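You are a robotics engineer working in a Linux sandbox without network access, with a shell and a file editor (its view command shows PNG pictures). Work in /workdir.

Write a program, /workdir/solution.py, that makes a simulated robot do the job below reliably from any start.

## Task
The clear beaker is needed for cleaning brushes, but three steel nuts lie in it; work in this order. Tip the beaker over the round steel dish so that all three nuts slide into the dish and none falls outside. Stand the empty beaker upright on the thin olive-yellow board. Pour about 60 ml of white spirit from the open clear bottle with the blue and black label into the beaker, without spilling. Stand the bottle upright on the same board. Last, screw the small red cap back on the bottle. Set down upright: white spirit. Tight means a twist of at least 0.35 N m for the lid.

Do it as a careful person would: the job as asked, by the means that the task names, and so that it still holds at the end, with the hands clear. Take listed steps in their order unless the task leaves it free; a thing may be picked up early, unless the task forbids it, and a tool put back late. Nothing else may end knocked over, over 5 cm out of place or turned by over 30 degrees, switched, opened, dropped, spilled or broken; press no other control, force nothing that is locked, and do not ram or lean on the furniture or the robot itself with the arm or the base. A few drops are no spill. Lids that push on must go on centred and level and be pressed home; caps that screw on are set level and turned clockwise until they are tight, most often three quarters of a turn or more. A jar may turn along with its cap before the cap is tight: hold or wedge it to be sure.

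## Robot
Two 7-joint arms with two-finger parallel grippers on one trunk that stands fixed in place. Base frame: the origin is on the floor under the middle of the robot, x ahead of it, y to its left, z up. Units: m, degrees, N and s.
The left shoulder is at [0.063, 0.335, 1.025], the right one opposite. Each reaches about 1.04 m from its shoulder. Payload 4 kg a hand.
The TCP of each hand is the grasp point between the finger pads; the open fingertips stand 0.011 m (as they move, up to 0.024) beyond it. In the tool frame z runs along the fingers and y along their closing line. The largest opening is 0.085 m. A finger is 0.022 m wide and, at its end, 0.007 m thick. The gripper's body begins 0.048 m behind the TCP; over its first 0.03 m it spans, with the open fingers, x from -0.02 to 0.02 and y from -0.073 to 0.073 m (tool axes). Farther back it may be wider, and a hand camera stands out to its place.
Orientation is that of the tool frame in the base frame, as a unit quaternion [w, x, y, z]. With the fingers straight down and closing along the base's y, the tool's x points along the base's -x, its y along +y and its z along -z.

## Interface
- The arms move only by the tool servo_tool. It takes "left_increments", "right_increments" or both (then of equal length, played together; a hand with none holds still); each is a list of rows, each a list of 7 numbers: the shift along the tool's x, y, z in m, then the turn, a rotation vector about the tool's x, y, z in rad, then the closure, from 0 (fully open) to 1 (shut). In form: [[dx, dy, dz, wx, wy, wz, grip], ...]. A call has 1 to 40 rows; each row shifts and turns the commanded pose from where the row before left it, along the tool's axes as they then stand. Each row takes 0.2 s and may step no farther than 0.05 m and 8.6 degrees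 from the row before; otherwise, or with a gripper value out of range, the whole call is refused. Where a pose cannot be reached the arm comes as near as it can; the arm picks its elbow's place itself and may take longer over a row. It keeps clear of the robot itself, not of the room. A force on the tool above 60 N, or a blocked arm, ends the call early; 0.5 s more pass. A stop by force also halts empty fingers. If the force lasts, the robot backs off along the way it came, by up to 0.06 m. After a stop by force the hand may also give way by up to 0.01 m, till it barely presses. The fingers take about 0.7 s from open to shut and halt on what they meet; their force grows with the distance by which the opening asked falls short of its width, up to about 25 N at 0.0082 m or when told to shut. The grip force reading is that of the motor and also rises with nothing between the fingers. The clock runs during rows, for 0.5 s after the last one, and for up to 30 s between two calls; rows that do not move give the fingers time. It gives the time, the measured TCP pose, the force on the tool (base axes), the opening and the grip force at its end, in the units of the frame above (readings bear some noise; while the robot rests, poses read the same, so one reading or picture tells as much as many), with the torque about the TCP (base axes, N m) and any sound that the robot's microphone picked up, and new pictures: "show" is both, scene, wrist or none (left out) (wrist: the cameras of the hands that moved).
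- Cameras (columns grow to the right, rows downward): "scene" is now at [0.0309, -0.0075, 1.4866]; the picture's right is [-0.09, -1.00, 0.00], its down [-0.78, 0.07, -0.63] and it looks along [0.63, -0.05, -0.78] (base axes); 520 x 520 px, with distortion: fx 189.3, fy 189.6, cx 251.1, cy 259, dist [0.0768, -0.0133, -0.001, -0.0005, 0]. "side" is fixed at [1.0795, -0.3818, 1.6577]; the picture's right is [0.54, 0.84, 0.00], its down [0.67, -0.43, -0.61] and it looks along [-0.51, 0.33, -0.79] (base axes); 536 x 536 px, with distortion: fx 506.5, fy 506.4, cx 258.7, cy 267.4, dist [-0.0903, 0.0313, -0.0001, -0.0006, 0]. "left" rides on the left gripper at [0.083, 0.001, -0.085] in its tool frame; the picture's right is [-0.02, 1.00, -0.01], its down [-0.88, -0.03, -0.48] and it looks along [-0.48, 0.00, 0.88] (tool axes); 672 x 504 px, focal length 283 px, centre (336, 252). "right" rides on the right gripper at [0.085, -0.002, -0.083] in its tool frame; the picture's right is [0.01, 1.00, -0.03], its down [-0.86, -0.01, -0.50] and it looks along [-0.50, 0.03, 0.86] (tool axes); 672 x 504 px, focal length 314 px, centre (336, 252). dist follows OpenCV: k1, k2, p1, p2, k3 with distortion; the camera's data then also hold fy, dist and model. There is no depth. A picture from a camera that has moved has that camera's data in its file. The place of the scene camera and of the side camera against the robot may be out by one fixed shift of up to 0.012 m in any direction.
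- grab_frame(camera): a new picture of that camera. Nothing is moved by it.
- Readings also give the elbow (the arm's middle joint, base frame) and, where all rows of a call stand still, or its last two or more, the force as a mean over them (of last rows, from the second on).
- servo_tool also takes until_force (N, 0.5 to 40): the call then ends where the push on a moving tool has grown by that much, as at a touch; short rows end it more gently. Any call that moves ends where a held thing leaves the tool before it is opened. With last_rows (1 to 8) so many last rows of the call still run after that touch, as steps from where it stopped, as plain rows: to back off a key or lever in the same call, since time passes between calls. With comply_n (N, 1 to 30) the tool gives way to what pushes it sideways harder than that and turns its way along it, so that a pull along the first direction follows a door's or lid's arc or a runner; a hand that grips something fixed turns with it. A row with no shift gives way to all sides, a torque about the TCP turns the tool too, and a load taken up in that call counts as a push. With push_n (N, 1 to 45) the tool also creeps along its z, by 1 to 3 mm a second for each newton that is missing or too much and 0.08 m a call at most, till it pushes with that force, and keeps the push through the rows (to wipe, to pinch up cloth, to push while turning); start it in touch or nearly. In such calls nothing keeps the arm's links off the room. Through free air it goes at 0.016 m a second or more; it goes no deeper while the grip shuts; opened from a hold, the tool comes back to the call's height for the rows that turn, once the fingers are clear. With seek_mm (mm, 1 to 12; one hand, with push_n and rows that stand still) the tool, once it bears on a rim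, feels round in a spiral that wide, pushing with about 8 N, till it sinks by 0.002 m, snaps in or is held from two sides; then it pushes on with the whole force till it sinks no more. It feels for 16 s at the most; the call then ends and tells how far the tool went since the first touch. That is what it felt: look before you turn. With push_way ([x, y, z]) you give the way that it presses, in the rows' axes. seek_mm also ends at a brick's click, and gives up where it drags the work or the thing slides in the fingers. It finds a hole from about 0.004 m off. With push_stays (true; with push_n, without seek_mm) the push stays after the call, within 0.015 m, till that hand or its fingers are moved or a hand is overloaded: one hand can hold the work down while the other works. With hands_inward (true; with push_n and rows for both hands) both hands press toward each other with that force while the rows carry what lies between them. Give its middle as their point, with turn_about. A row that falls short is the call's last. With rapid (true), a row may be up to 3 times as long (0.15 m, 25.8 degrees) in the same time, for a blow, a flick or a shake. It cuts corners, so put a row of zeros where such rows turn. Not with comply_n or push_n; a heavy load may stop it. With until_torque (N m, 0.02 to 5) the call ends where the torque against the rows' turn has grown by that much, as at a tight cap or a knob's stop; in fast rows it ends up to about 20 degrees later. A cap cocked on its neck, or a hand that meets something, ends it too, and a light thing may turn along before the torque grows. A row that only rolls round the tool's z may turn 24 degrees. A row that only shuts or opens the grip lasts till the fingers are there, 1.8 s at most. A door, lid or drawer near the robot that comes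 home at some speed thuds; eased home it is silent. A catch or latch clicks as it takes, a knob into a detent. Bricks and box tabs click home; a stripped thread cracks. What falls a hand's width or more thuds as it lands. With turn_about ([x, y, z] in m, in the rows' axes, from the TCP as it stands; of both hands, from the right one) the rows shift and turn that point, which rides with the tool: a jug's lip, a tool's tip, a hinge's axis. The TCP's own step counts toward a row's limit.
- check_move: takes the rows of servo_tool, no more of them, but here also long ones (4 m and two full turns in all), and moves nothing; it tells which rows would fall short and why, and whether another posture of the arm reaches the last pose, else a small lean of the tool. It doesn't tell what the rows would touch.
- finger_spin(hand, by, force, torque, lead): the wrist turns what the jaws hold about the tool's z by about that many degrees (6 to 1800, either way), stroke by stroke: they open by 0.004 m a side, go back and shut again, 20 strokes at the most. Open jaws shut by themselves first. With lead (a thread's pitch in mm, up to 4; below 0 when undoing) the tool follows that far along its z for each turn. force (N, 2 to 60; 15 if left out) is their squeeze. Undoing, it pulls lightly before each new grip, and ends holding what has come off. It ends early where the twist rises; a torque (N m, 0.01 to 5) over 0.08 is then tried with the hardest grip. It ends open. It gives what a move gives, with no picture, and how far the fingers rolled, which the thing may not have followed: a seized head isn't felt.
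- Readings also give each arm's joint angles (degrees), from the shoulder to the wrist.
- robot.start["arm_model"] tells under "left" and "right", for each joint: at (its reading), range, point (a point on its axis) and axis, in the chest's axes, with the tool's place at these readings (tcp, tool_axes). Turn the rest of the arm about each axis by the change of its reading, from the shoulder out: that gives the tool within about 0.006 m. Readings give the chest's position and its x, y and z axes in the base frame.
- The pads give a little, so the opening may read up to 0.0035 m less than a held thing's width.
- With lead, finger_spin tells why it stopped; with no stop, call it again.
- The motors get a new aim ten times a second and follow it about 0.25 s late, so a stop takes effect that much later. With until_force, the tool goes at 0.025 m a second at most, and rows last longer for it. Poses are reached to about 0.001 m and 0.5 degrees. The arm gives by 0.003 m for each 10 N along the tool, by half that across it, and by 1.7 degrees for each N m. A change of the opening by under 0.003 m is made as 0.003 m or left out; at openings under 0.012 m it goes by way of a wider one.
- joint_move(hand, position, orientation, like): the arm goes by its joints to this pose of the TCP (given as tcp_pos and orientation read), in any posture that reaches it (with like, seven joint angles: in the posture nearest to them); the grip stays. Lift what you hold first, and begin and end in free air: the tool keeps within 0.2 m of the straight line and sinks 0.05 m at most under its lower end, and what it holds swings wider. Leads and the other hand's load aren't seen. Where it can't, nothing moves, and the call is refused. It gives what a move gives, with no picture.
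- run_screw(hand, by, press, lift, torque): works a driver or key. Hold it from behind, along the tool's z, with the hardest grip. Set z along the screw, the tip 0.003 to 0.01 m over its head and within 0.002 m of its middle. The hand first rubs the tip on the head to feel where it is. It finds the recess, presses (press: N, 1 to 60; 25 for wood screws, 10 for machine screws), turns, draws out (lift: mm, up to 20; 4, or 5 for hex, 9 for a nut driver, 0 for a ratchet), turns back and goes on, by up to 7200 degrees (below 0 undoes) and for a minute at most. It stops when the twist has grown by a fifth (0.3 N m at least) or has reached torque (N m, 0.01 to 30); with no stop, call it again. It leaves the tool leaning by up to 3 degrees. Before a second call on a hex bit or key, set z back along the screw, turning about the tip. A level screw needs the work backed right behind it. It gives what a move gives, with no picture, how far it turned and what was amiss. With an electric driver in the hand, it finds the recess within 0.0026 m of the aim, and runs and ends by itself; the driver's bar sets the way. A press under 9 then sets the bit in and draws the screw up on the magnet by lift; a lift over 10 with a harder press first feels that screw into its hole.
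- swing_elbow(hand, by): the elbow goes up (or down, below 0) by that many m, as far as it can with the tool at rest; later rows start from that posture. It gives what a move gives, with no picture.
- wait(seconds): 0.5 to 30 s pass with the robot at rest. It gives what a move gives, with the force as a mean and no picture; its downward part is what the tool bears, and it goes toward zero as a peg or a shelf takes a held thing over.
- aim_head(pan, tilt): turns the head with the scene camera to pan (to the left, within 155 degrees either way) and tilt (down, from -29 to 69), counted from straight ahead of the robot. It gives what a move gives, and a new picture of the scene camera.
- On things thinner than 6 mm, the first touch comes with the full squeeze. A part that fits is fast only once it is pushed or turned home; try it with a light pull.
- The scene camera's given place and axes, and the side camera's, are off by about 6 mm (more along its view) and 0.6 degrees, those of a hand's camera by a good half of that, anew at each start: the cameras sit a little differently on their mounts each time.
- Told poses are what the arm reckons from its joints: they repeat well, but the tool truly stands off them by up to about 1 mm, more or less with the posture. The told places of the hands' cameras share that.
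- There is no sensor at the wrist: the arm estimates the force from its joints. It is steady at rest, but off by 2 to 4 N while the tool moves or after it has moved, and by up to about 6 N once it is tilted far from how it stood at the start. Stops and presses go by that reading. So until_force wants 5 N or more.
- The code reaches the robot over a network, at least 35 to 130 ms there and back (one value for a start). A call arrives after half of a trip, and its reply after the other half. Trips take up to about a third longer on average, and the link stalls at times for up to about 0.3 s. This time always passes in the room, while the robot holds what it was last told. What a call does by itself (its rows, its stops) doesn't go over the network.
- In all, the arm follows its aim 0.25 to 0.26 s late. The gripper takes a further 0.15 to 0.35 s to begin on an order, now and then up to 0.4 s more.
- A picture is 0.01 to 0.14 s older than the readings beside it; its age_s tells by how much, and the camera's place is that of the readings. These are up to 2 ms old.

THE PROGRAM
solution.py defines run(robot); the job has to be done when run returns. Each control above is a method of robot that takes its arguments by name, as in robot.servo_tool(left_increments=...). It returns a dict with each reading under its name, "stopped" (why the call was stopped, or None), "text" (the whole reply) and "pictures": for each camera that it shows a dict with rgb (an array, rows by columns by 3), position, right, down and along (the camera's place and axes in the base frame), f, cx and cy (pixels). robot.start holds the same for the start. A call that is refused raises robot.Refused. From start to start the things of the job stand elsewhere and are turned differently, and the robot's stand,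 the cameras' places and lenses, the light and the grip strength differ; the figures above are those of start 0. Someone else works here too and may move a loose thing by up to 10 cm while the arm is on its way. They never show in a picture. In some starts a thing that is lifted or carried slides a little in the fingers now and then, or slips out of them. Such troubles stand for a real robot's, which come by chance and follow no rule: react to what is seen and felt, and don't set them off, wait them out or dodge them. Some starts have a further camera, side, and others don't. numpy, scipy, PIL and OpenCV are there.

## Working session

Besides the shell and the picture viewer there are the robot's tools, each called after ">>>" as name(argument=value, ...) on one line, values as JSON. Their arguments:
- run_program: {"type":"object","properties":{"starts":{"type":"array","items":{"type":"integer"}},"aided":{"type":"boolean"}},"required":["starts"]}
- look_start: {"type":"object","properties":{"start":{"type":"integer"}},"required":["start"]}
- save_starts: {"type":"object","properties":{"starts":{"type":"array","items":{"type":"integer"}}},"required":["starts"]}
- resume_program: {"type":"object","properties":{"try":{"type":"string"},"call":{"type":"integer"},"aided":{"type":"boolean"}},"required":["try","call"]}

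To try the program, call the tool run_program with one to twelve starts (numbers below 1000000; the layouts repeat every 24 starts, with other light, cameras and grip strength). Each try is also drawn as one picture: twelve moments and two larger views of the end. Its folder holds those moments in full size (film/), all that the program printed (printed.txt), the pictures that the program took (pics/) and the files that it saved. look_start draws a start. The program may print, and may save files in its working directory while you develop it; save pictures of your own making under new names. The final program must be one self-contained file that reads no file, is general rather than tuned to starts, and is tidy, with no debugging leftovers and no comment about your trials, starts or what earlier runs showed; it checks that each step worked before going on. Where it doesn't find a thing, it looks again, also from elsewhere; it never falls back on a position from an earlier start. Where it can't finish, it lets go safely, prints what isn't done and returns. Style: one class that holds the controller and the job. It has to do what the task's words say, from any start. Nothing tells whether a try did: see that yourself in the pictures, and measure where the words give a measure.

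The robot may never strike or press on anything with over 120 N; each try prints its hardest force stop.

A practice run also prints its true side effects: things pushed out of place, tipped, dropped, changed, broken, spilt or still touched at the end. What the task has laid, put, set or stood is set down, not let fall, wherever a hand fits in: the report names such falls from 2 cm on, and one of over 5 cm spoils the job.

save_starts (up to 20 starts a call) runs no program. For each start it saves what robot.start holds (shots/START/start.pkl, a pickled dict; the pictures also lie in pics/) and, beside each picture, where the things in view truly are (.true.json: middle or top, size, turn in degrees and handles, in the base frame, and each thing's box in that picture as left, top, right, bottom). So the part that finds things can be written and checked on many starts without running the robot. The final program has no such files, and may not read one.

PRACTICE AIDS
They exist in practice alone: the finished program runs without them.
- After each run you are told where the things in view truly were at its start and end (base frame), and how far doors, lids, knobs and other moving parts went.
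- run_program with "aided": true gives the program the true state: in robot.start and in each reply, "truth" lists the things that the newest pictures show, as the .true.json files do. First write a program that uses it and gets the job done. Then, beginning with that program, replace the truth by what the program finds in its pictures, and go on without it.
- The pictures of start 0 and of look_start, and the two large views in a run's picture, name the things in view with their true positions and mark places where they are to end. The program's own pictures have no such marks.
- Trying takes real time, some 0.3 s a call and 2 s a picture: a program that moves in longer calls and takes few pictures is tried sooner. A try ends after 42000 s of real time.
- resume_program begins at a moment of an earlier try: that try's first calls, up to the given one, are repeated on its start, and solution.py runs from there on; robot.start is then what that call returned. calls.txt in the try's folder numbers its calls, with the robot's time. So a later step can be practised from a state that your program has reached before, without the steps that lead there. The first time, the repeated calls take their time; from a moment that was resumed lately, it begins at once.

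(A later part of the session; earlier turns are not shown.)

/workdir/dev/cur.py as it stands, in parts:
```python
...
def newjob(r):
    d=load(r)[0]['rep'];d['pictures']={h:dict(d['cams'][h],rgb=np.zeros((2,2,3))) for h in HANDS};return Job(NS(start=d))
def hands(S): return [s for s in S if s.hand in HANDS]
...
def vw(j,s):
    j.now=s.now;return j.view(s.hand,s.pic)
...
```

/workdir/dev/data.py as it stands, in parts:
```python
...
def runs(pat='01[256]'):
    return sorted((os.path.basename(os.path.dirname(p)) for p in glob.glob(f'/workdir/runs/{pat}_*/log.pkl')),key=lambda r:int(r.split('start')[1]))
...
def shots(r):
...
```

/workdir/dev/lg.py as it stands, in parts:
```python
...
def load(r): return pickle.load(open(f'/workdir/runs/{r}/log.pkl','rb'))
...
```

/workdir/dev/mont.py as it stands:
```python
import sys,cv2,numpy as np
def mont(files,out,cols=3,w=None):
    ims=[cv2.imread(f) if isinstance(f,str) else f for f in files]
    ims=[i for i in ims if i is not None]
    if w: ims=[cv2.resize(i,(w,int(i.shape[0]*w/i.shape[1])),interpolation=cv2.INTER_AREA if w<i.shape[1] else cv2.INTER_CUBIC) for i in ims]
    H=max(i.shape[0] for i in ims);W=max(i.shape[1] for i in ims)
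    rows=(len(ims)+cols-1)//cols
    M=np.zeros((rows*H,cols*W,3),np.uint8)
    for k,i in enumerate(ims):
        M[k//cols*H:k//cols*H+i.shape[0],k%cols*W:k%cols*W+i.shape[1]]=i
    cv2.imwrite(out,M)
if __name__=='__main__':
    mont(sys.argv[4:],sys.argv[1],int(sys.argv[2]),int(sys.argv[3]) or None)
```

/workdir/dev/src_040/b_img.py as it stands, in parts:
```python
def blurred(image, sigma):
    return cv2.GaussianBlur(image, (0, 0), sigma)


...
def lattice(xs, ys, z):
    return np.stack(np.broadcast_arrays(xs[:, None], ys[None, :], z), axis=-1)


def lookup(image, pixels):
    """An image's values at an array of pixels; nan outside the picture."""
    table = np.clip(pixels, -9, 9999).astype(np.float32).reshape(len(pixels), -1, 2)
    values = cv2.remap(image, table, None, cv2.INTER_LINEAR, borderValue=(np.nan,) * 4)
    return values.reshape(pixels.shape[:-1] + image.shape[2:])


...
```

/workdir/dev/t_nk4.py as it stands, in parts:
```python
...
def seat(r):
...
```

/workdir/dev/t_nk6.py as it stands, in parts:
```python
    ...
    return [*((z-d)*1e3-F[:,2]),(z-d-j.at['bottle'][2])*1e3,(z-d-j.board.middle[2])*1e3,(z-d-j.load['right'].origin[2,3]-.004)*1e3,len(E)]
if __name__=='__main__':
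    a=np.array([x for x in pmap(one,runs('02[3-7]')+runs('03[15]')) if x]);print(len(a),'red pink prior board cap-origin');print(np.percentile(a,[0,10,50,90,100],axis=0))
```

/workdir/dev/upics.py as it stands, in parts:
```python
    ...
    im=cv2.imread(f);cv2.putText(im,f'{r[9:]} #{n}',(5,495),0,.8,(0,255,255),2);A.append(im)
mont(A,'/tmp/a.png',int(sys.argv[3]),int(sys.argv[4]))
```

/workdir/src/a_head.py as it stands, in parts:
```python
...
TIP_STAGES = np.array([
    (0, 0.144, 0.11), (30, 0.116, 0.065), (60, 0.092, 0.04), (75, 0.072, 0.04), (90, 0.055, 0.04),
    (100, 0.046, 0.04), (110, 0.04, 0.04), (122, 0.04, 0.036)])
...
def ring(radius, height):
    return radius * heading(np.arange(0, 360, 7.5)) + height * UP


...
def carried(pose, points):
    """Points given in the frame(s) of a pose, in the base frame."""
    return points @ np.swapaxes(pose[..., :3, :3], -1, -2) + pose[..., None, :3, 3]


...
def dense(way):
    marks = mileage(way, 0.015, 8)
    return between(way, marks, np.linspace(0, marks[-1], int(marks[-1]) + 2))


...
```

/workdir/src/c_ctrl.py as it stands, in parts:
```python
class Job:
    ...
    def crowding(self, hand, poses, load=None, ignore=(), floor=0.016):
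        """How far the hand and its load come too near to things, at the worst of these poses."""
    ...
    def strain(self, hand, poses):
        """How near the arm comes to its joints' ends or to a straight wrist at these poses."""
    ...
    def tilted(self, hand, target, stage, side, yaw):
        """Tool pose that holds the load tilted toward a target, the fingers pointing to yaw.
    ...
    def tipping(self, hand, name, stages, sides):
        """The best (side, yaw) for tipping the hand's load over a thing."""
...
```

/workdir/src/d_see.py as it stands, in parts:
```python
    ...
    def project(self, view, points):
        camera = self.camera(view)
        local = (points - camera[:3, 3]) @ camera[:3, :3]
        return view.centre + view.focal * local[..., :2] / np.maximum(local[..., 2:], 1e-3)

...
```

>>> run_program(starts=[313,315,316,317,318,321,300,301,303,304,307,309], aided=true)

```text
start 313: the program ran to its end; ended at 116 s after 53 calls; force stops 0; side effects: beaker is still touched; picture: runs/042_start313/film.png
truly, at the start (base frame, m): lab beaker middle [0.733, -0.012, 0.814], turned 149.0 degrees; steel parts dish middle [0.603, 0.489, 0.788], turned 120.0 degrees; painted hardboard offcut middle [0.621, -0.056, 0.769], turned 0.0 degrees; white spirit bottle middle [0.841, -0.162, 0.888], turned -161.0 degrees
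truly, at the end (base frame, m): lab beaker middle [0.596, 0.348, 0.861], turned -120.0 degrees; steel parts dish middle [0.603, 0.489, 0.788], turned 120.0 degrees; steel nut middle [0.579, 0.522, 0.784], turned -90.0 degrees; steel nut middle [0.599, 0.499, 0.784], turned -172.0 degrees; steel nut middle [0.57, 0.495, 0.784], turned -38.0 degrees; painted hardboard offcut middle [0.621, -0.056, 0.769], turned 0.0 degrees; white spirit bottle middle [0.841, -0.162, 0.888], turned -161.0 degrees; filter door middle [0.87, 0.378, 0.968], turned to 0.0 degrees (shut 0.0, open 110.0); dust drawer middle [0.91, 0.374, 0.839], slid to 0.0 (shut 0.0, open 0.09); extractor switch middle [0.867, 0.258, 1.056], turned to -0.0 degrees (shut 0.0, open 50.0); filter cartridge middle [0.93, 0.376, 0.949], turned -84.0 degrees; lid middle [0.655, -0.219, 0.778], turned -122.0 degrees; extractor fan middle [0.957, 0.206, 0.967], turned to 0.0 degrees (shut 0.0, open 360.0); drill plug middle [0.96, 0.077, 0.882], turned -84.0 degrees
truly, parts that move: extractor switch turns from 0 (shut) to 50 (open) degrees: -0 at the start, -0 to -0 on the way, -0 at the end; filter door turns from 0 (shut) to 110 (open) degrees: 0 at the start, 0 to 0 on the way, 0 at the end; extractor fan turns from 0 (shut) to 360 (open) degrees: 0 at the start, 0 to 0 on the way, 0 at the end; dust drawer slides from 0 (shut) to 90 (open) mm: 0 at the start, 0 to 0 on the way, 0 at the end; table crank turns from 0 (shut) to 8000 (open) degrees: -0 at the start, -0 to -0 on the way, -0 at the end
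style [40. 46.] dish moved [0. 0. 0.]
[(34, -4)]
calls 53 clock 116.3 real 229

start 315: the program ran to its end; ended at 124 s after 56 calls; force stops 0; side effects: beaker is still touched; picture: runs/042_start315/film.png
truly, at the start (base frame, m): lab beaker middle [0.703, 0.078, 0.806], turned 112.0 degrees; steel parts dish middle [0.707, 0.486, 0.779], turned -45.0 degrees; painted hardboard offcut middle [0.768, -0.144, 0.76], turned 164.0 degrees; white spirit bottle middle [0.764, -0.357, 0.88], turned -130.0 degrees
truly, at the end (base frame, m): lab beaker middle [0.593, 0.572, 0.856], turned 138.0 degrees; steel parts dish middle [0.706, 0.486, 0.779], turned -45.0 degrees; steel nut middle [0.661, 0.465, 0.776], turned -164.0 degrees; steel nut middle [0.691, 0.48, 0.776], turned -121.0 degrees; steel nut middle [0.699, 0.437, 0.781], turned -167.0 degrees; painted hardboard offcut middle [0.768, -0.144, 0.76], turned 164.0 degrees; white spirit bottle middle [0.764, -0.357, 0.88], turned -130.0 degrees; lid middle [0.623, -0.322, 0.769], turned -123.0 degrees; polishing mop middle [0.824, 0.819, 0.781], turned -87.0 degrees; filter door middle [0.876, 0.275, 0.96], turned to 0.0 degrees (shut 0.0, open 110.0); hex key middle [0.801, 0.944, 0.761], turned 103.0 degrees; table crank middle [1.029, 0.511, 0.813], turned to -0.0 degrees (shut 0.0, open 8000.0); dust drawer middle [0.915, 0.269, 0.83], slid to 0.0 (shut 0.0, open 0.09)
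truly, parts that move: filter door turns from 0 (shut) to 110 (open) degrees: 0 at the start, 0 to 0 on the way, 0 at the end; extractor switch turns from 0 (shut) to 50 (open) degrees: -0 at the start, -0 to -0 on the way, -0 at the end; extractor fan turns from 0 (shut) to 360 (open) degrees: 0 at the start, 0 to 0 on the way, 0 at the end; dust drawer slides from 0 (shut) to 90 (open) mm: 0 at the start, 0 to 0 on the way, 0 at the end; table crank turns from 0 (shut) to 8000 (open) degrees: -0 at the start, -0 to -0 on the way, -0 at the end; table vice screw turns from -634 (shut) to 2336 (open) degrees: 0 at the start, 0 to 0 on the way, 0 at the end; drill table slides from 0 (shut) to 200 (open) mm: -0 at the start, -0 to -0 on the way, -0 at the end
style [-40.   3.] dish moved [-1.  0.  0.]
[(49, 2)]
calls 56 clock 123.4 real 239

start 316: the program ran to its end; ended at 120 s after 56 calls; force stops 0; side effects: beaker is still touched; picture: runs/042_start316/film.png
truly, at the start (base frame, m): lab beaker middle [0.658, 0.092, 0.804], turned -172.0 degrees; steel parts dish middle [0.817, 0.53, 0.777], turned 116.0 degrees; painted hardboard offcut middle [0.693, -0.092, 0.758], turned -14.0 degrees; white spirit bottle middle [0.816, -0.323, 0.878], turned 4.0 degrees
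truly, at the end (base frame, m): lab beaker middle [0.717, 0.633, 0.854], turned -131.0 degrees; steel parts dish middle [0.817, 0.53, 0.777], turned 116.0 degrees; steel nut middle [0.794, 0.487, 0.774], turned -165.0 degrees; steel nut middle [0.82, 0.49, 0.778], turned -25.0 degrees; steel nut middle [0.785, 0.509, 0.774], turned -72.0 degrees; painted hardboard offcut middle [0.693, -0.092, 0.758], turned -14.0 degrees; white spirit bottle middle [0.816, -0.323, 0.878], turned 4.0 degrees; polishing mop middle [0.929, 0.824, 0.779], turned -92.0 degrees; lid middle [0.646, -0.284, 0.767], turned -110.0 degrees; hex key middle [0.913, 0.97, 0.759], turned -82.0 degrees; table crank middle [1.109, 0.5, 0.811], turned to -0.0 degrees (shut 0.0, open 8000.0); filter door middle [0.937, 0.277, 0.958], turned to 0.0 degrees (shut 0.0, open 110.0); dust drawer middle [0.976, 0.268, 0.828], slid to 0.0 (shut 0.0, open 0.09)
truly, parts that move: extractor switch turns from 0 (shut) to 50 (open) degrees: -0 at the start, -0 to -0 on the way, -0 at the end; filter door turns from 0 (shut) to 110 (open) degrees: 0 at the start, 0 to 0 on the way, 0 at the end; dust drawer slides from 0 (shut) to 90 (open) mm: 0 at the start, 0 to 0 on the way, 0 at the end; extractor fan turns from 0 (shut) to 360 (open) degrees: 0 at the start, 0 to 0 on the way, 0 at the end; table crank turns from 0 (shut) to 8000 (open) degrees: -0 at the start, -0 to -0 on the way, -0 at the end; table vice screw turns from -634 (shut) to 2336 (open) degrees: 0 at the start, 0 to 0 on the way, 0 at the end; drill table slides from 0 (shut) to 200 (open) mm: -0 at the start, -0 to -0 on the way, -0 at the end; table vice jaw slides from -7 (shut) to 26 (open) mm: 0 at the start, 0 to 0 on the way, 0 at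 the end
style [-50.   4.] dish moved [0. 0. 0.]
[(38, -3)]
calls 56 clock 119.6 real 236

start 317: the program ran to its end; ended at 116 s after 53 calls; force stops 0; side effects: beaker is still touched; picture: runs/042_start317/film.png
truly, at the start (base frame, m): lab beaker middle [0.82, 0.117, 0.799], turned 94.0 degrees; steel parts dish middle [0.84, 0.433, 0.772], turned -129.0 degrees; painted hardboard offcut middle [0.658, -0.123, 0.753], turned 145.0 degrees; white spirit bottle middle [0.798, -0.333, 0.873], turned 50.0 degrees
truly, at the end (base frame, m): lab beaker middle [0.72, 0.508, 0.85], turned 147.0 degrees; steel parts dish middle [0.84, 0.433, 0.772], turned -129.0 degrees; steel nut middle [0.828, 0.395, 0.77], turned -72.0 degrees; steel nut middle [0.853, 0.416, 0.774], turned 101.0 degrees; steel nut middle [0.874, 0.396, 0.77], turned -117.0 degrees; painted hardboard offcut middle [0.658, -0.123, 0.753], turned 145.0 degrees; white spirit bottle middle [0.798, -0.333, 0.873], turned 50.0 degrees; polishing mop middle [0.939, 0.707, 0.774], turned -101.0 degrees; lid middle [0.645, -0.327, 0.762], turned -108.0 degrees; filter door middle [0.941, 0.224, 0.953], turned to 0.0 degrees (shut 0.0, open 110.0); dust drawer middle [0.98, 0.215, 0.823], slid to 0.0 (shut 0.0, open 0.09); table crank middle [1.116, 0.445, 0.806], turned to -0.0 degrees (shut 0.0, open 8000.0)
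truly, parts that move: extractor switch turns from 0 (shut) to 50 (open) degrees: -0 at the start, -0 to -0 on the way, -0 at the end; filter door turns from 0 (shut) to 110 (open) degrees: 0 at the start, 0 to 0 on the way, 0 at the end; dust drawer slides from 0 (shut) to 90 (open) mm: 0 at the start, 0 to 0 on the way, 0 at the end; table crank turns from 0 (shut) to 8000 (open) degrees: -0 at the start, -0 to -0 on the way, -0 at the end; table vice screw turns from -634 (shut) to 2336 (open) degrees: 0 at the start, 0 to 0 on the way, 0 at the end; drill table slides from 0 (shut) to 200 (open) mm: -0 at the start, -0 to -0 on the way, -0 at the end
style [-60.  27.] dish moved [0. 0. 0.]
[(50, -2)]
calls 53 clock 115.4 real 179

start 318: the program ran to its end; ended at 119 s after 56 calls; force stops 0; side effects: beaker is still touched; picture: runs/042_start318/film.png
truly, at the start (base frame, m): lab beaker middle [0.552, -0.028, 0.802], turned -3.0 degrees; steel parts dish middle [0.704, 0.332, 0.775], turned 143.0 degrees; steel nut middle [0.566, -0.037, 0.763], turned -3.0 degrees; painted hardboard offcut middle [0.658, -0.256, 0.756], turned 115.0 degrees; white spirit bottle middle [0.641, -0.438, 0.876], turned 143.0 degrees; lid middle [0.541, -0.389, 0.765], turned -72.0 degrees; extractor switch middle [0.84, 0.052, 1.044], turned to -0.0 degrees (shut 0.0, open 50.0)
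truly, at the end (base frame, m): lab beaker middle [0.633, 0.458, 0.85], turned 30.0 degrees; steel parts dish middle [0.704, 0.332, 0.775], turned 143.0 degrees; steel nut middle [0.667, 0.316, 0.773], turned -148.0 degrees; steel nut middle [0.688, 0.285, 0.773], turned 63.0 degrees; painted hardboard offcut middle [0.658, -0.256, 0.756], turned 115.0 degrees; white spirit bottle middle [0.641, -0.438, 0.876], turned 143.0 degrees; lid middle [0.541, -0.389, 0.765], turned -72.0 degrees; polishing mop middle [0.875, 0.716, 0.778], turned -94.0 degrees; filter door middle [0.863, 0.169, 0.956], turned to 0.0 degrees (shut 0.0, open 110.0); dust drawer middle [0.902, 0.159, 0.826], slid to 0.0 (shut 0.0, open 0.09); table crank middle [1.043, 0.386, 0.809], turned to -0.0 degrees (shut 0.0, open 8000.0); extractor plug middle [0.888, -0.362, 0.869], turned -94.0 degrees
truly, parts that move: extractor switch turns from 0 (shut) to 50 (open) degrees: -0 at the start, -0 to -0 on the way, -0 at the end; filter door turns from 0 (shut) to 110 (open) degrees: 0 at the start, 0 to 0 on the way, 0 at the end; extractor fan turns from 0 (shut) to 360 (open) degrees: 0 at the start, 0 to 0 on the way, 0 at the end; dust drawer slides from 0 (shut) to 90 (open) mm: 0 at the start, 0 to 0 on the way, 0 at the end; table crank turns from 0 (shut) to 8000 (open) degrees: -0 at the start, -0 to -0 on the way, -0 at the end; table vice screw turns from -634 (shut) to 2336 (open) degrees: 0 at the start, 0 to 0 on the way, 0 at the end; drill table slides from 0 (shut) to 200 (open) mm: -0 at the start, -0 to -0 on the way, -0 at the end
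style [-40. -20.] dish moved [0. 0. 0.]
[(50, -2)]
calls 56 clock 118.6 real 198

start 321: the program ran to its end; ended at 115 s after 48 calls; force stops 0; side effects: beaker is still touched; picture: runs/042_start321/film.png
truly, at the start (base frame, m): lab beaker middle [0.611, 0.084, 0.802], turned -43.0 degrees; steel parts dish middle [0.738, 0.358, 0.775], turned 90.0 degrees; painted hardboard offcut middle [0.74, -0.139, 0.756], turned -136.0 degrees; white spirit bottle middle [0.784, -0.374, 0.876], turned 142.0 degrees
truly, at the end (base frame, m): lab beaker middle [0.691, 0.217, 0.853], turned 37.0 degrees; steel parts dish middle [0.738, 0.358, 0.775], turned 90.0 degrees; steel nut middle [0.728, 0.34, 0.772], turned 23.0 degrees; steel nut middle [0.729, 0.406, 0.772], turned 71.0 degrees; painted hardboard offcut middle [0.74, -0.139, 0.756], turned -136.0 degrees; white spirit bottle middle [0.784, -0.374, 0.876], turned 142.0 degrees; filter door middle [0.926, 0.198, 0.956], turned to 0.0 degrees (shut 0.0, open 110.0); dust drawer middle [0.964, 0.189, 0.826], slid to 0.0 (shut 0.0, open 0.09); filter cartridge middle [0.985, 0.187, 0.936], turned -93.0 degrees; extractor switch middle [0.903, 0.081, 1.043], turned to -0.0 degrees (shut 0.0, open 50.0); lid middle [0.608, -0.361, 0.765], turned -86.0 degrees; extractor fan middle [0.984, 0.015, 0.954], turned to 0.0 degrees (shut 0.0, open 360.0); drill plug middle [0.966, -0.113, 0.869], turned -93.0 degrees
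truly, parts that move: extractor switch turns from 0 (shut) to 50 (open) degrees: -0 at the start, -0 to -0 on the way, -0 at the end; filter door turns from 0 (shut) to 110 (open) degrees: 0 at the start, 0 to 0 on the way, 0 at the end; dust drawer slides from 0 (shut) to 90 (open) mm: 0 at the start, 0 to 0 on the way, 0 at the end; extractor fan turns from 0 (shut) to 360 (open) degrees: 0 at the start, 0 to 0 on the way, 0 at the end; table crank turns from 0 (shut) to 8000 (open) degrees: -0 at the start, -0 to -0 on the way, -0 at the end
style [40. 32.] dish moved [0. 0. 0.]
[(49, -3)]
calls 48 clock 114.5 real 203

start 300: the program ran to its end; ended at 123 s after 56 calls; force stops 0; side effects: beaker is still touched; picture: runs/042_start300/film.png
truly, at the start (base frame, m): lab beaker middle [0.737, 0.173, 0.798], turned 69.0 degrees; steel parts dish middle [0.723, 0.557, 0.772], turned 51.0 degrees; painted hardboard offcut middle [0.63, -0.061, 0.753], turned 31.0 degrees; white spirit bottle middle [0.792, -0.273, 0.872], turned -2.0 degrees; lid middle [0.637, -0.239, 0.762], turned -75.0 degrees
truly, at the end (base frame, m): lab beaker middle [0.615, 0.652, 0.847], turned 78.0 degrees; steel parts dish middle [0.723, 0.557, 0.772], turned 51.0 degrees; steel nut middle [0.713, 0.522, 0.768], turned -141.0 degrees; steel nut middle [0.723, 0.506, 0.768], turned 105.0 degrees; painted hardboard offcut middle [0.63, -0.061, 0.753], turned 31.0 degrees; white spirit bottle middle [0.792, -0.273, 0.872], turned -2.0 degrees; polishing mop middle [0.836, 0.888, 0.774], turned -87.0 degrees; lid middle [0.637, -0.239, 0.762], turned -75.0 degrees; hex key middle [0.807, 1.032, 0.753], turned -77.0 degrees; filter door middle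 [0.892, 0.344, 0.952], turned to 0.0 degrees (shut 0.0, open 110.0); table crank middle [1.043, 0.581, 0.805], turned to -0.0 degrees (shut 0.0, open 8000.0); dust drawer middle [0.931, 0.339, 0.823], slid to 0.0 (shut 0.0, open 0.09)
truly, parts that move: extractor switch turns from 0 (shut) to 50 (open) degrees: -0 at the start, -0 to -0 on the way, -0 at the end; filter door turns from 0 (shut) to 110 (open) degrees: 0 at the start, 0 to 0 on the way, 0 at the end; extractor fan turns from 0 (shut) to 360 (open) degrees: 0 at the start, 0 to 0 on the way, 0 at the end; dust drawer slides from 0 (shut) to 90 (open) mm: 0 at the start, 0 to 0 on the way, 0 at the end; table crank turns from 0 (shut) to 8000 (open) degrees: -0 at the start, -0 to -0 on the way, -0 at the end; table vice screw turns from -634 (shut) to 2336 (open) degrees: 0 at the start, 0 to 0 on the way, 0 at the end; drill table slides from 0 (shut) to 200 (open) mm: -0 at the start, -0 to -0 on the way, -0 at the end; table vice jaw slides from -7 (shut) to 26 (open) mm: 0 at the start, 0 to 0 on the way, 0 at the end
style [-40.  -2.] dish moved [0. 0. 0.]
[(51, -4)]
calls 56 clock 123.2 real 239

start 301: the program ran to its end; ended at 112 s after 48 calls; force stops 0; side effects: beaker is still touched; picture: runs/042_start301/film.png
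truly, at the start (base frame, m): lab beaker middle [0.608, 0.073, 0.809], turned 47.0 degrees; steel parts dish middle [0.749, 0.279, 0.783], turned 113.0 degrees; painted hardboard offcut middle [0.626, -0.202, 0.764], turned -77.0 degrees; white spirit bottle middle [0.694, -0.373, 0.883], turned 73.0 degrees; extractor switch middle [0.881, 0.077, 1.051], turned to -0.0 degrees (shut 0.0, open 50.0)
truly, at the end (base frame, m): lab beaker middle [0.648, 0.175, 0.857], turned 98.0 degrees; steel parts dish middle [0.749, 0.279, 0.783], turned 113.0 degrees; steel nut middle [0.698, 0.294, 0.78], turned -60.0 degrees; painted hardboard offcut middle [0.626, -0.202, 0.764], turned -77.0 degrees; white spirit bottle middle [0.694, -0.373, 0.883], turned 73.0 degrees; filter door middle [0.904, 0.194, 0.964], turned to 0.0 degrees (shut 0.0, open 110.0); dust drawer middle [0.943, 0.184, 0.834], slid to 0.0 (shut 0.0, open 0.09); extractor switch middle [0.881, 0.077, 1.051], turned to -0.0 degrees (shut 0.0, open 50.0); lid middle [0.578, -0.354, 0.773], turned -135.0 degrees; drill plug middle [0.944, -0.117, 0.877], turned -94.0 degrees
truly, parts that move: extractor switch turns from 0 (shut) to 50 (open) degrees: -0 at the start, -0 to -0 on the way, -0 at the end; filter door turns from 0 (shut) to 110 (open) degrees: 0 at the start, 0 to 0 on the way, 0 at the end; dust drawer slides from 0 (shut) to 90 (open) mm: 0 at the start, 0 to 0 on the way, 0 at the end; table crank turns from 0 (shut) to 8000 (open) degrees: -0 at the start, -0 to -0 on the way, -0 at the end
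style [40.  5.] dish moved [0. 0. 0.]
[(53, -3)]
calls 48 clock 111.8 real 195

start 303: the program ran to its end; ended at 119 s after 53 calls; force stops 0; side effects: beaker is still touched; picture: runs/042_start303/film.png
truly, at the start (base frame, m): lab beaker middle [0.705, 0.111, 0.81], turned -150.0 degrees; steel parts dish middle [0.86, 0.419, 0.783], turned 153.0 degrees; painted hardboard offcut middle [0.765, -0.162, 0.764], turned 164.0 degrees; white spirit bottle middle [0.717, -0.386, 0.884], turned -98.0 degrees; lid middle [0.625, -0.322, 0.773], turned -91.0 degrees
truly, at the end (base frame, m): lab beaker middle [0.744, 0.502, 0.858], turned -105.0 degrees; steel parts dish middle [0.86, 0.419, 0.783], turned 153.0 degrees; steel nut middle [0.878, 0.393, 0.784], turned -31.0 degrees; steel nut middle [0.858, 0.389, 0.781], turned 15.0 degrees; steel nut middle [0.842, 0.38, 0.781], turned 54.0 degrees; painted hardboard offcut middle [0.765, -0.162, 0.764], turned 164.0 degrees; white spirit bottle middle [0.717, -0.386, 0.884], turned -98.0 degrees; lid middle [0.625, -0.322, 0.773], turned -91.0 degrees; polishing mop middle [0.999, 0.755, 0.786], turned -97.0 degrees; filter door middle [0.959, 0.209, 0.964], turned to 0.0 degrees (shut 0.0, open 110.0); dust drawer middle [0.997, 0.197, 0.834], slid to 0.0 (shut 0.0, open 0.09); table crank middle [1.149, 0.416, 0.817], turned to -0.0 degrees (shut 0.0, open 8000.0)
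truly, parts that move: extractor switch turns from 0 (shut) to 50 (open) degrees: -0 at the start, -0 to -0 on the way, -0 at the end; filter door turns from 0 (shut) to 110 (open) degrees: 0 at the start, 0 to 0 on the way, 0 at the end; dust drawer slides from 0 (shut) to 90 (open) mm: 0 at the start, 0 to 0 on the way, 0 at the end; extractor fan turns from 0 (shut) to 360 (open) degrees: 0 at the start, 0 to 0 on the way, 0 at the end; table crank turns from 0 (shut) to 8000 (open) degrees: -0 at the start, -0 to -0 on the way, -0 at the end; table vice screw turns from -634 (shut) to 2336 (open) degrees: 0 at the start, 0 to 0 on the way, 0 at the end; drill table slides from 0 (shut) to 200 (open) mm: -0 at the start, -0 to -0 on the way, -0 at the end
style [-60.  26.] dish moved [0. 0. 0.]
[(43, -2)]
calls 53 clock 118.7 real 206

start 304: the program ran to its end; ended at 113 s after 48 calls; force stops 0; side effects: beaker is still touched; picture: runs/042_start304/film.png
truly, at the start (base frame, m): lab beaker middle [0.646, 0.165, 0.813], turned 151.0 degrees; steel parts dish middle [0.745, 0.402, 0.786], turned 138.0 degrees; painted hardboard offcut middle [0.716, -0.007, 0.767], turned -90.0 degrees; white spirit bottle middle [0.885, -0.142, 0.887], turned -174.0 degrees
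truly, at the end (base frame, m): lab beaker middle [0.628, 0.318, 0.862], turned 173.0 degrees; steel parts dish middle [0.745, 0.402, 0.786], turned 138.0 degrees; steel nut middle [0.726, 0.453, 0.788], turned -41.0 degrees; steel nut middle [0.723, 0.431, 0.783], turned -122.0 degrees; steel nut middle [0.704, 0.429, 0.783], turned 79.0 degrees; painted hardboard offcut middle [0.716, -0.007, 0.767], turned -90.0 degrees; white spirit bottle middle [0.885, -0.142, 0.887], turned -174.0 degrees; filter door middle [0.905, 0.361, 0.967], turned to 0.0 degrees (shut 0.0, open 110.0); dust drawer middle [0.945, 0.358, 0.837], slid to 0.0 (shut 0.0, open 0.09); extractor switch middle [0.903, 0.242, 1.055], turned to -0.0 degrees (shut 0.0, open 50.0); lid middle [0.701, -0.23, 0.776], turned -56.0 degrees; extractor fan middle [0.993, 0.191, 0.965], turned to 0.0 degrees (shut 0.0, open 360.0); drill plug middle [0.997, 0.061, 0.88], turned -84.0 degrees
truly, parts that move: extractor switch turns from 0 (shut) to 50 (open) degrees: -0 at the start, -0 to -0 on the way, -0 at the end; filter door turns from 0 (shut) to 110 (open) degrees: 0 at the start, 0 to 0 on the way, 0 at the end; dust drawer slides from 0 (shut) to 90 (open) mm: 0 at the start, 0 to 0 on the way, 0 at the end; extractor fan turns from 0 (shut) to 360 (open) degrees: 0 at the start, 0 to 0 on the way, 0 at the end; table crank turns from 0 (shut) to 8000 (open) degrees: -0 at the start, -0 to -0 on the way, -0 at the end
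style [ 50. -14.] dish moved [0. 0. 0.]
[(49, -3)]
calls 48 clock 112.9 real 216

start 307: the program ran to its end; ended at 119 s after 56 calls; force stops 0; side effects: beaker is still touched; picture: runs/042_start307/film.png
truly, at the start (base frame, m): lab beaker middle [0.688, -0.054, 0.8], turned -96.0 degrees; steel parts dish middle [0.752, 0.307, 0.773], turned 118.0 degrees; steel nut middle [0.704, -0.057, 0.76], turned -96.0 degrees; painted hardboard offcut middle [0.71, -0.242, 0.754], turned -58.0 degrees; white spirit bottle middle [0.748, -0.459, 0.874], turned 109.0 degrees; extractor switch middle [0.886, 0.044, 1.041], turned to -0.0 degrees (shut 0.0, open 50.0); filter door middle [0.91, 0.161, 0.954], turned to 0.0 degrees (shut 0.0, open 110.0); lid middle [0.596, -0.387, 0.763], turned -102.0 degrees
truly, at the end (base frame, m): lab beaker middle [0.663, 0.426, 0.848], turned -77.0 degrees; steel parts dish middle [0.752, 0.307, 0.773], turned 119.0 degrees; steel nut middle [0.752, 0.284, 0.77], turned 24.0 degrees; steel nut middle [0.716, 0.296, 0.77], turned 139.0 degrees; painted hardboard offcut middle [0.71, -0.242, 0.754], turned -58.0 degrees; white spirit bottle middle [0.748, -0.459, 0.874], turned 109.0 degrees; lid middle [0.596, -0.387, 0.763], turned -102.0 degrees; filter door middle [0.91, 0.161, 0.954], turned to 0.0 degrees (shut 0.0, open 110.0); polishing mop middle [0.922, 0.708, 0.775], turned -94.0 degrees; dust drawer middle [0.948, 0.151, 0.824], slid to 0.0 (shut 0.0, open 0.09); table crank middle [1.089, 0.377, 0.807], turned to -0.0 degrees (shut 0.0, open 8000.0)
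truly, parts that move: extractor switch turns from 0 (shut) to 50 (open) degrees: -0 at the start, -0 to -0 on the way, -0 at the end; filter door turns from 0 (shut) to 110 (open) degrees: 0 at the start, 0 to 0 on the way, 0 at the end; extractor fan turns from 0 (shut) to 360 (open) degrees: 0 at the start, 0 to 0 on the way, 0 at the end; dust drawer slides from 0 (shut) to 90 (open) mm: 0 at the start, 0 to 0 on the way, 0 at the end; table crank turns from 0 (shut) to 8000 (open) degrees: -0 at the start, -0 to -0 on the way, -0 at the end; drill table slides from 0 (shut) to 200 (open) mm: -0 at the start, -0 to -0 on the way, -0 at the end; table vice screw turns from -634 (shut) to 2336 (open) degrees: 0 at the start, 0 to 0 on the way, 0 at the end
style [-40. -12.] dish moved [0. 0. 0.]
[(38, -3)]
calls 56 clock 119.0 real 213

start 309: the program ran to its end; ended at 113 s after 48 calls; force stops 0; side effects: beaker is still touched; picture: runs/042_start309/film.png
truly, at the start (base frame, m): lab beaker middle [0.65, 0.097, 0.799], turned -20.0 degrees; steel parts dish middle [0.783, 0.334, 0.772], turned 15.0 degrees; painted hardboard offcut middle [0.828, -0.133, 0.753], turned 7.0 degrees; white spirit bottle middle [0.821, -0.359, 0.873], turned -148.0 degrees
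truly, at the end (base frame, m): lab beaker middle [0.657, 0.262, 0.847], turned -5.0 degrees; steel parts dish middle [0.783, 0.334, 0.772], turned 15.0 degrees; steel nut middle [0.76, 0.361, 0.77], turned 59.0 degrees; steel nut middle [0.789, 0.345, 0.774], turned -58.0 degrees; steel nut middle [0.8, 0.36, 0.77], turned -34.0 degrees; painted hardboard offcut middle [0.828, -0.133, 0.753], turned 7.0 degrees; white spirit bottle middle [0.821, -0.359, 0.873], turned -148.0 degrees; filter door middle [0.934, 0.238, 0.953], turned to 0.0 degrees (shut 0.0, open 110.0); dust drawer middle [0.974, 0.232, 0.823], slid to 0.0 (shut 0.0, open 0.09); filter cartridge middle [0.994, 0.232, 0.933], turned -89.0 degrees; extractor switch middle [0.921, 0.12, 1.041], turned to -0.0 degrees (shut 0.0, open 50.0); lid middle [0.663, -0.35, 0.762], turned -111.0 degrees
truly, parts that move: extractor switch turns from 0 (shut) to 50 (open) degrees: -0 at the start, -0 to -0 on the way, -0 at the end; filter door turns from 0 (shut) to 110 (open) degrees: 0 at the start, 0 to 0 on the way, 0 at the end; dust drawer slides from 0 (shut) to 90 (open) mm: 0 at the start, 0 to 0 on the way, 0 at the end; table crank turns from 0 (shut) to 8000 (open) degrees: -0 at the start, -0 to -0 on the way, -0 at the end
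style [ 50. -20.] dish moved [0. 0. 0.]
[(31, -2)]
calls 48 clock 112.8 real 195
```

```bash
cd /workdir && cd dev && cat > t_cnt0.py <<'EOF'
from cur import *
def state(r,s):
    j=newjob(r);vars(j).update(pickle.loads(s.state));return j
def items(r):
    L=load(r);S=[s for s in hands(shots(r)) if 'after' in s.tag]
    out=[]
    for s in S:
        j=state(r,s);v=vw(j,s);nuts=[t for t in L[[e['n'] for e in L].index(s.n)]['rep']['truth'] if 'nut' in t['name']]
        out.append((j,s,v,nuts))
    return out
if __name__=='__main__':
    A=[]
    for r in runs(sys.argv[1])[int(sys.argv[2]):int(sys.argv[3])]:
        for k,(j,s,v,nuts) in enumerate(items(r)):
            g=j.at['dish']+lattice(*[np.arange(-.08,.08,.0006)]*2,.016)
            im=np.nan_to_num(lookup(v.rgb,j.project(v,g)));im=np.uint8(np.clip(im/j.white['left']*140,0,255))[...,::-1].copy()
            cv2.putText(im,f'{r[9:]} {k} n{len(nuts)}',(3,14),0,.5,(0,255,255),1);A.append(im)
    mont(A,'/tmp/a.png',6)
EOF
python3 t_cnt0.py 042 0 5
```

```text
(no output)
```

View /tmp/a.png

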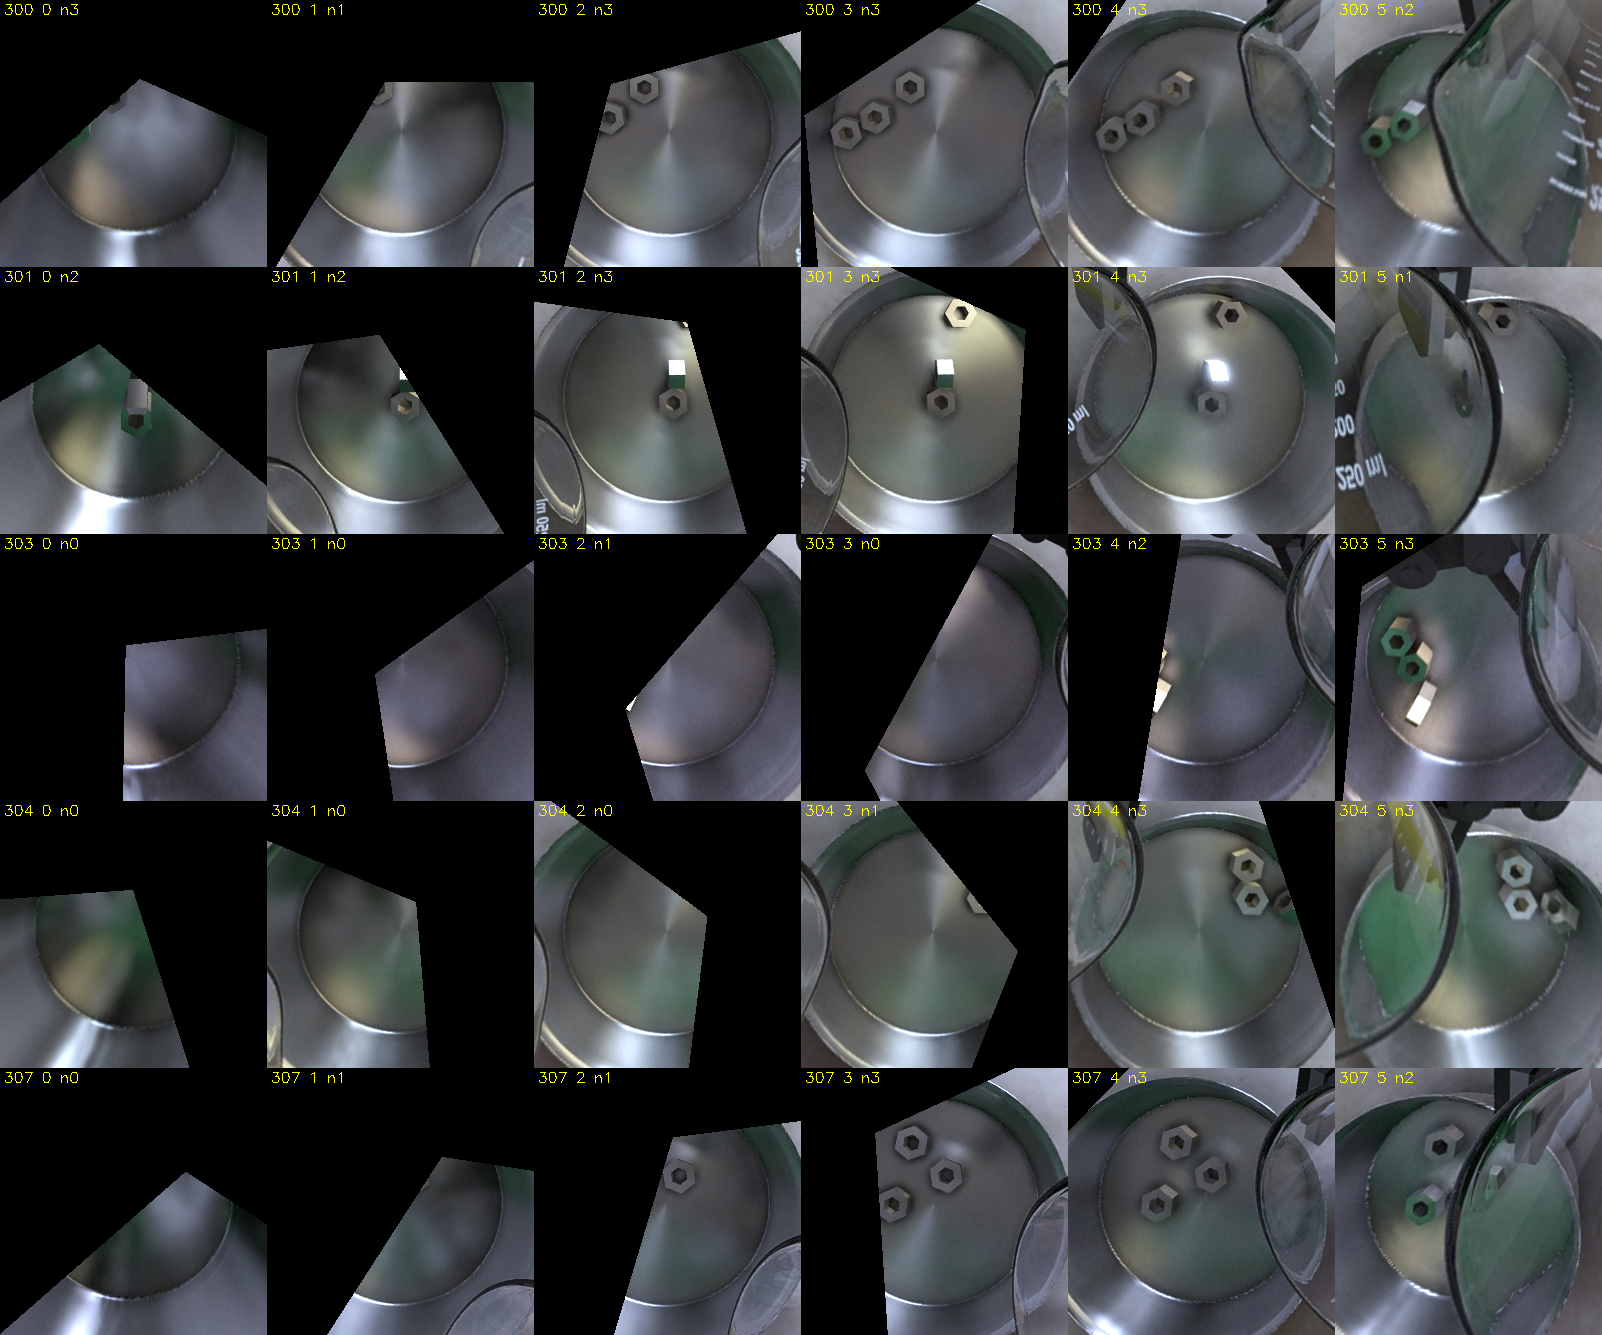

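```bash
cd /workdir/dev && cat t_side2.py | head -40
```

```text
from cur import *
np.set_printoptions(precision=0,suppress=True,linewidth=200)
seen={};j=newjob('039_start302');j.reachable=lambda *a:True
for r in runs('02[67]')+runs('03[159]'):
    k=int(r.split('start')[1])%24
    if k in seen: continue
    L=load(r);E=[i for i,e in enumerate(L) if 'empty_beaker' in e['tag'] and 'tipping' in e['tag']]
    if not E: continue
    vars(j).update(pickle.loads(L[E[0]-1]['state']));t=j.at['dish']
    st=j.tipping('left','dish',TIP_STAGES,(40,-40,50,-50,60,-60));w=np.array([j.tilted('left',t,s,*st) for s in TIP_STAGES]);q,re=j.posture('left',w)
    seen[k]=f"{k}: side {st[0]} skew {st[1]-j.bearing('left',t):.0f} strain {j.strain('left',w):.1f} reach {re.max():.3f} flex {abs(q[:,5]).max():.0f} crowd {j.crowding('left',w,j.load['left'],ignore=['dish']):.1f} raise {np.array([j.over_rim(p)[2,3]-p[2,3] for p in w[4:]])*1e3}"
print(*[v for k,v in sorted(seen.items())],sep='\n')
```

```bash
cd /workdir/dev && cat > t_side3.py <<'EOF'
from cur import *
np.set_printoptions(precision=1,suppress=True,linewidth=200)
seen={};j=newjob('039_start302');j.reachable=lambda *a:True
for r in runs('02[67]')+runs('03[159]'):
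    k=int(r.split('start')[1])%24
    if k in seen: continue
    L=load(r);E=[i for i,e in enumerate(L) if 'empty_beaker' in e['tag'] and 'tipping' in e['tag']]
    if not E: continue
    vars(j).update(pickle.loads(L[E[0]-1]['state']));t=j.at['dish']
    st=j.tipping('left','dish',TIP_STAGES,(40,-40,50,-50,60,-60))
    v=newjob(r).first_views[0]
    out=f"{k}: side {st[0]} pitch {np.degrees(np.arcsin(-j.load['left'].seat[2,2])):.0f} f {v.focal:.0f}"
    for stage in eval(sys.argv[1]):
        p=j.tilted('left',t,stage,0,st[1]);w=dense([j.tilted('left',t,TIP_STAGES[1],*st),p,j.tilted('left',t,TIP_STAGES[0],*st)])
        v.tool=p;px=j.project(v,t+ring(.061,.0125));rim=j.project(v,carried(p@j.load['left'].seat,ring(.037,.095)))
        out+=f" | strain {j.strain('left',w):.1f} crowd {j.crowding('left',w,j.load['left']):.1f} top {px[:,1].min():.0f} free {rim[:,1].min()-px[:,1].max():.0f} w {np.ptp(px[:,0]):.0f}"
    seen[k]=out
print(*[v for k,v in sorted(seen.items())],sep='\n')
EOF
python3 t_side3.py "[(30,.135,.12),(40,.135,.09)]"
```

```text
0: side 40 pitch 20 f 316 | strain 0.0 crowd 0.0 top 51 free -0 w 157 | strain 0.1 crowd 0.0 top 31 free -8 w 170
1: side 40 pitch 20 f 286 | strain 0.0 crowd 0.0 top 63 free -7 w 145 | strain 0.0 crowd 0.0 top 43 free -14 w 158
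2: side 40 pitch 20 f 333 | strain 0.0 crowd 0.0 top 73 free -1 w 155 | strain 0.1 crowd 0.0 top 55 free -9 w 167
3: side -40 pitch 20 f 285 | strain 0.2 crowd 0.0 top 84 free 4 w 137 | strain 0.9 crowd 0.0 top 67 free -2 w 148
4: side -50 pitch 20 f 318 | strain 4.2 crowd 0.0 top 89 free 14 w 150 | strain 28.3 crowd 0.0 top 72 free 6 w 161
5: side -60 pitch 20 f 322 | strain 0.6 crowd 0.0 top 66 free -5 w 157 | strain 2.4 crowd 0.0 top 46 free -12 w 170
6: side -40 pitch 20 f 305 | strain 0.3 crowd 0.0 top 134 free 39 w 135 | strain 0.9 crowd 0.0 top 123 free 31 w 145
7: side 40 pitch 20 f 335 | strain 0.0 crowd 0.0 top 33 free -6 w 166 | strain 0.1 crowd 0.0 top 11 free -14 w 181
8: side -40 pitch 20 f 317 | strain 0.0 crowd 0.0 top 29 free 9 w 160 | strain 0.1 crowd 0.0 top 8 free 0 w 174
9: side 40 pitch 20 f 285 | strain 0.0 crowd 0.0 top 57 free 0 w 143 | strain 0.1 crowd 0.0 top 38 free -7 w 155
10: side 40 pitch 20 f 300 | strain 0.0 crowd 0.0 top 24 free -7 w 155 | strain 0.1 crowd 0.0 top 1 free -15 w 168
11: side 40 pitch 20 f 298 | strain 0.0 crowd 0.0 top 48 free 0 w 148 | strain 0.4 crowd 0.0 top 28 free -7 w 161
12: side -40 pitch 20 f 314 | strain 0.4 crowd 0.0 top 83 free -2 w 152 | strain 1.0 crowd 0.0 top 64 free -10 w 165
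13: side 40 pitch 20 f 297 | strain 1.2 crowd 0.0 top 40 free 2 w 150 | strain 3.5 crowd 0.0 top 20 free -5 w 162
14: side 40 pitch 20 f 283 | strain 0.0 crowd 0.0 top 48 free 3 w 141 | strain 0.0 crowd 0.0 top 29 free -4 w 153
15: side -50 pitch 20 f 326 | strain 5.4 crowd 0.0 top 81 free -2 w 153 | strain 28.6 crowd 0.0 top 63 free -9 w 165
16: side 50 pitch 20 f 305 | strain 0.3 crowd 0.0 top 56 free 2 w 150 | strain 1.1 crowd 0.0 top 37 free -5 w 162
17: side 40 pitch 20 f 331 | strain 0.0 crowd 0.0 top 63 free -15 w 162 | strain 0.1 crowd 0.0 top 42 free -23 w 175
18: side 40 pitch 20 f 341 | strain 0.0 crowd 0.0 top 29 free -3 w 169 | strain 0.1 crowd 0.0 top 7 free -11 w 183
19: side -40 pitch 20 f 311 | strain 1.1 crowd 0.0 top 83 free 0 w 146 | strain 3.4 crowd 0.0 top 66 free -7 w 157
20: side 40 pitch 20 f 282 | strain 0.0 crowd 0.0 top 79 free 3 w 137 | strain 0.1 crowd 0.0 top 62 free -4 w 148
21: side 50 pitch 20 f 287 | strain 0.5 crowd 0.0 top 70 free 1 w 143 | strain 1.3 crowd 0.0 top 51 free -6 w 155
22: side 40 pitch 20 f 296 | strain 0.0 crowd 0.0 top 86 free 2 w 143 | strain 0.0 crowd 0.0 top 68 free -5 w 154
23: side 50 pitch 20 f 349 | strain 0.0 crowd 0.0 top 21 free -4 w 176 | strain 0.1 crowd 0.0 top -2 free -12 w 190
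```

```bash
cd /workdir/dev && python3 t_side3.py "[(24,.14,.15)]" | awk '{print $1,$10,$12,$14,$16,$18}' | paste - - - - ; cat > t_cnt1.py <<'EOF'
from t_cnt0 import *
def edgemap(j,v,foot):
    g=lattice(*[np.arange(-70,71)/1000]*2,.0125)
    im=np.log(np.nan_to_num(lookup(v.rgb/j.white['left'],j.project(v,foot+g)))+.1)
    e=np.linalg.norm(blurred(im,.9)-blurred(im,1.8),axis=-1)
    return im,e*(np.linalg.norm(g[...,:2],axis=-1)<.056)
if __name__=='__main__':
    A=[]
    for r in runs('042'):
        j,s,v,nuts=items(r)[4];im,e=edgemap(j,v,j.at['dish'])
        a=np.uint8(np.clip((np.exp(im)-.1)*170,0,255))[...,::-1];b=cv2.cvtColor(np.uint8(np.clip(e*1500,0,255)),8)
        x=cv2.resize(np.hstack([a,b]),None,fx=1.5,fy=1.5);cv2.putText(x,f'{r[9:]} n{len(nuts)}',(3,14),0,.5,(0,255,255),1);A.append(x)
    mont(A,'/tmp/a.png',3)
EOF
python3 t_cnt1.py
```

```text
0: 0.0 0.0 62 11 144	1: 0.0 0.0 74 3 133	2: 0.0 0.0 83 10 142	3: 0.0 0.0 92 15 126
4: 0.8 0.0 97 25 137	5: 0.1 0.0 76 6 144	6: 0.0 0.0 139 51 124	7: 0.0 0.0 44 6 152
8: 0.0 0.0 40 21 147	9: 0.0 0.0 67 11 131	10: 0.0 0.0 36 3 142	11: 0.0 0.0 58 11 136
12: 0.0 0.0 93 9 139	13: 0.2 0.0 50 14 137	14: 0.1 0.0 58 13 129	15: 1.4 0.0 91 9 140
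16: 0.0 0.0 66 14 137	17: 0.0 0.0 74 -4 148	18: 0.0 0.0 41 10 155	19: 0.1 0.0 92 11 134
20: 0.0 0.0 88 13 125	21: 0.0 0.0 79 12 130	22: 0.0 0.0 95 13 131	23: 0.0 0.0 34 9 160
```

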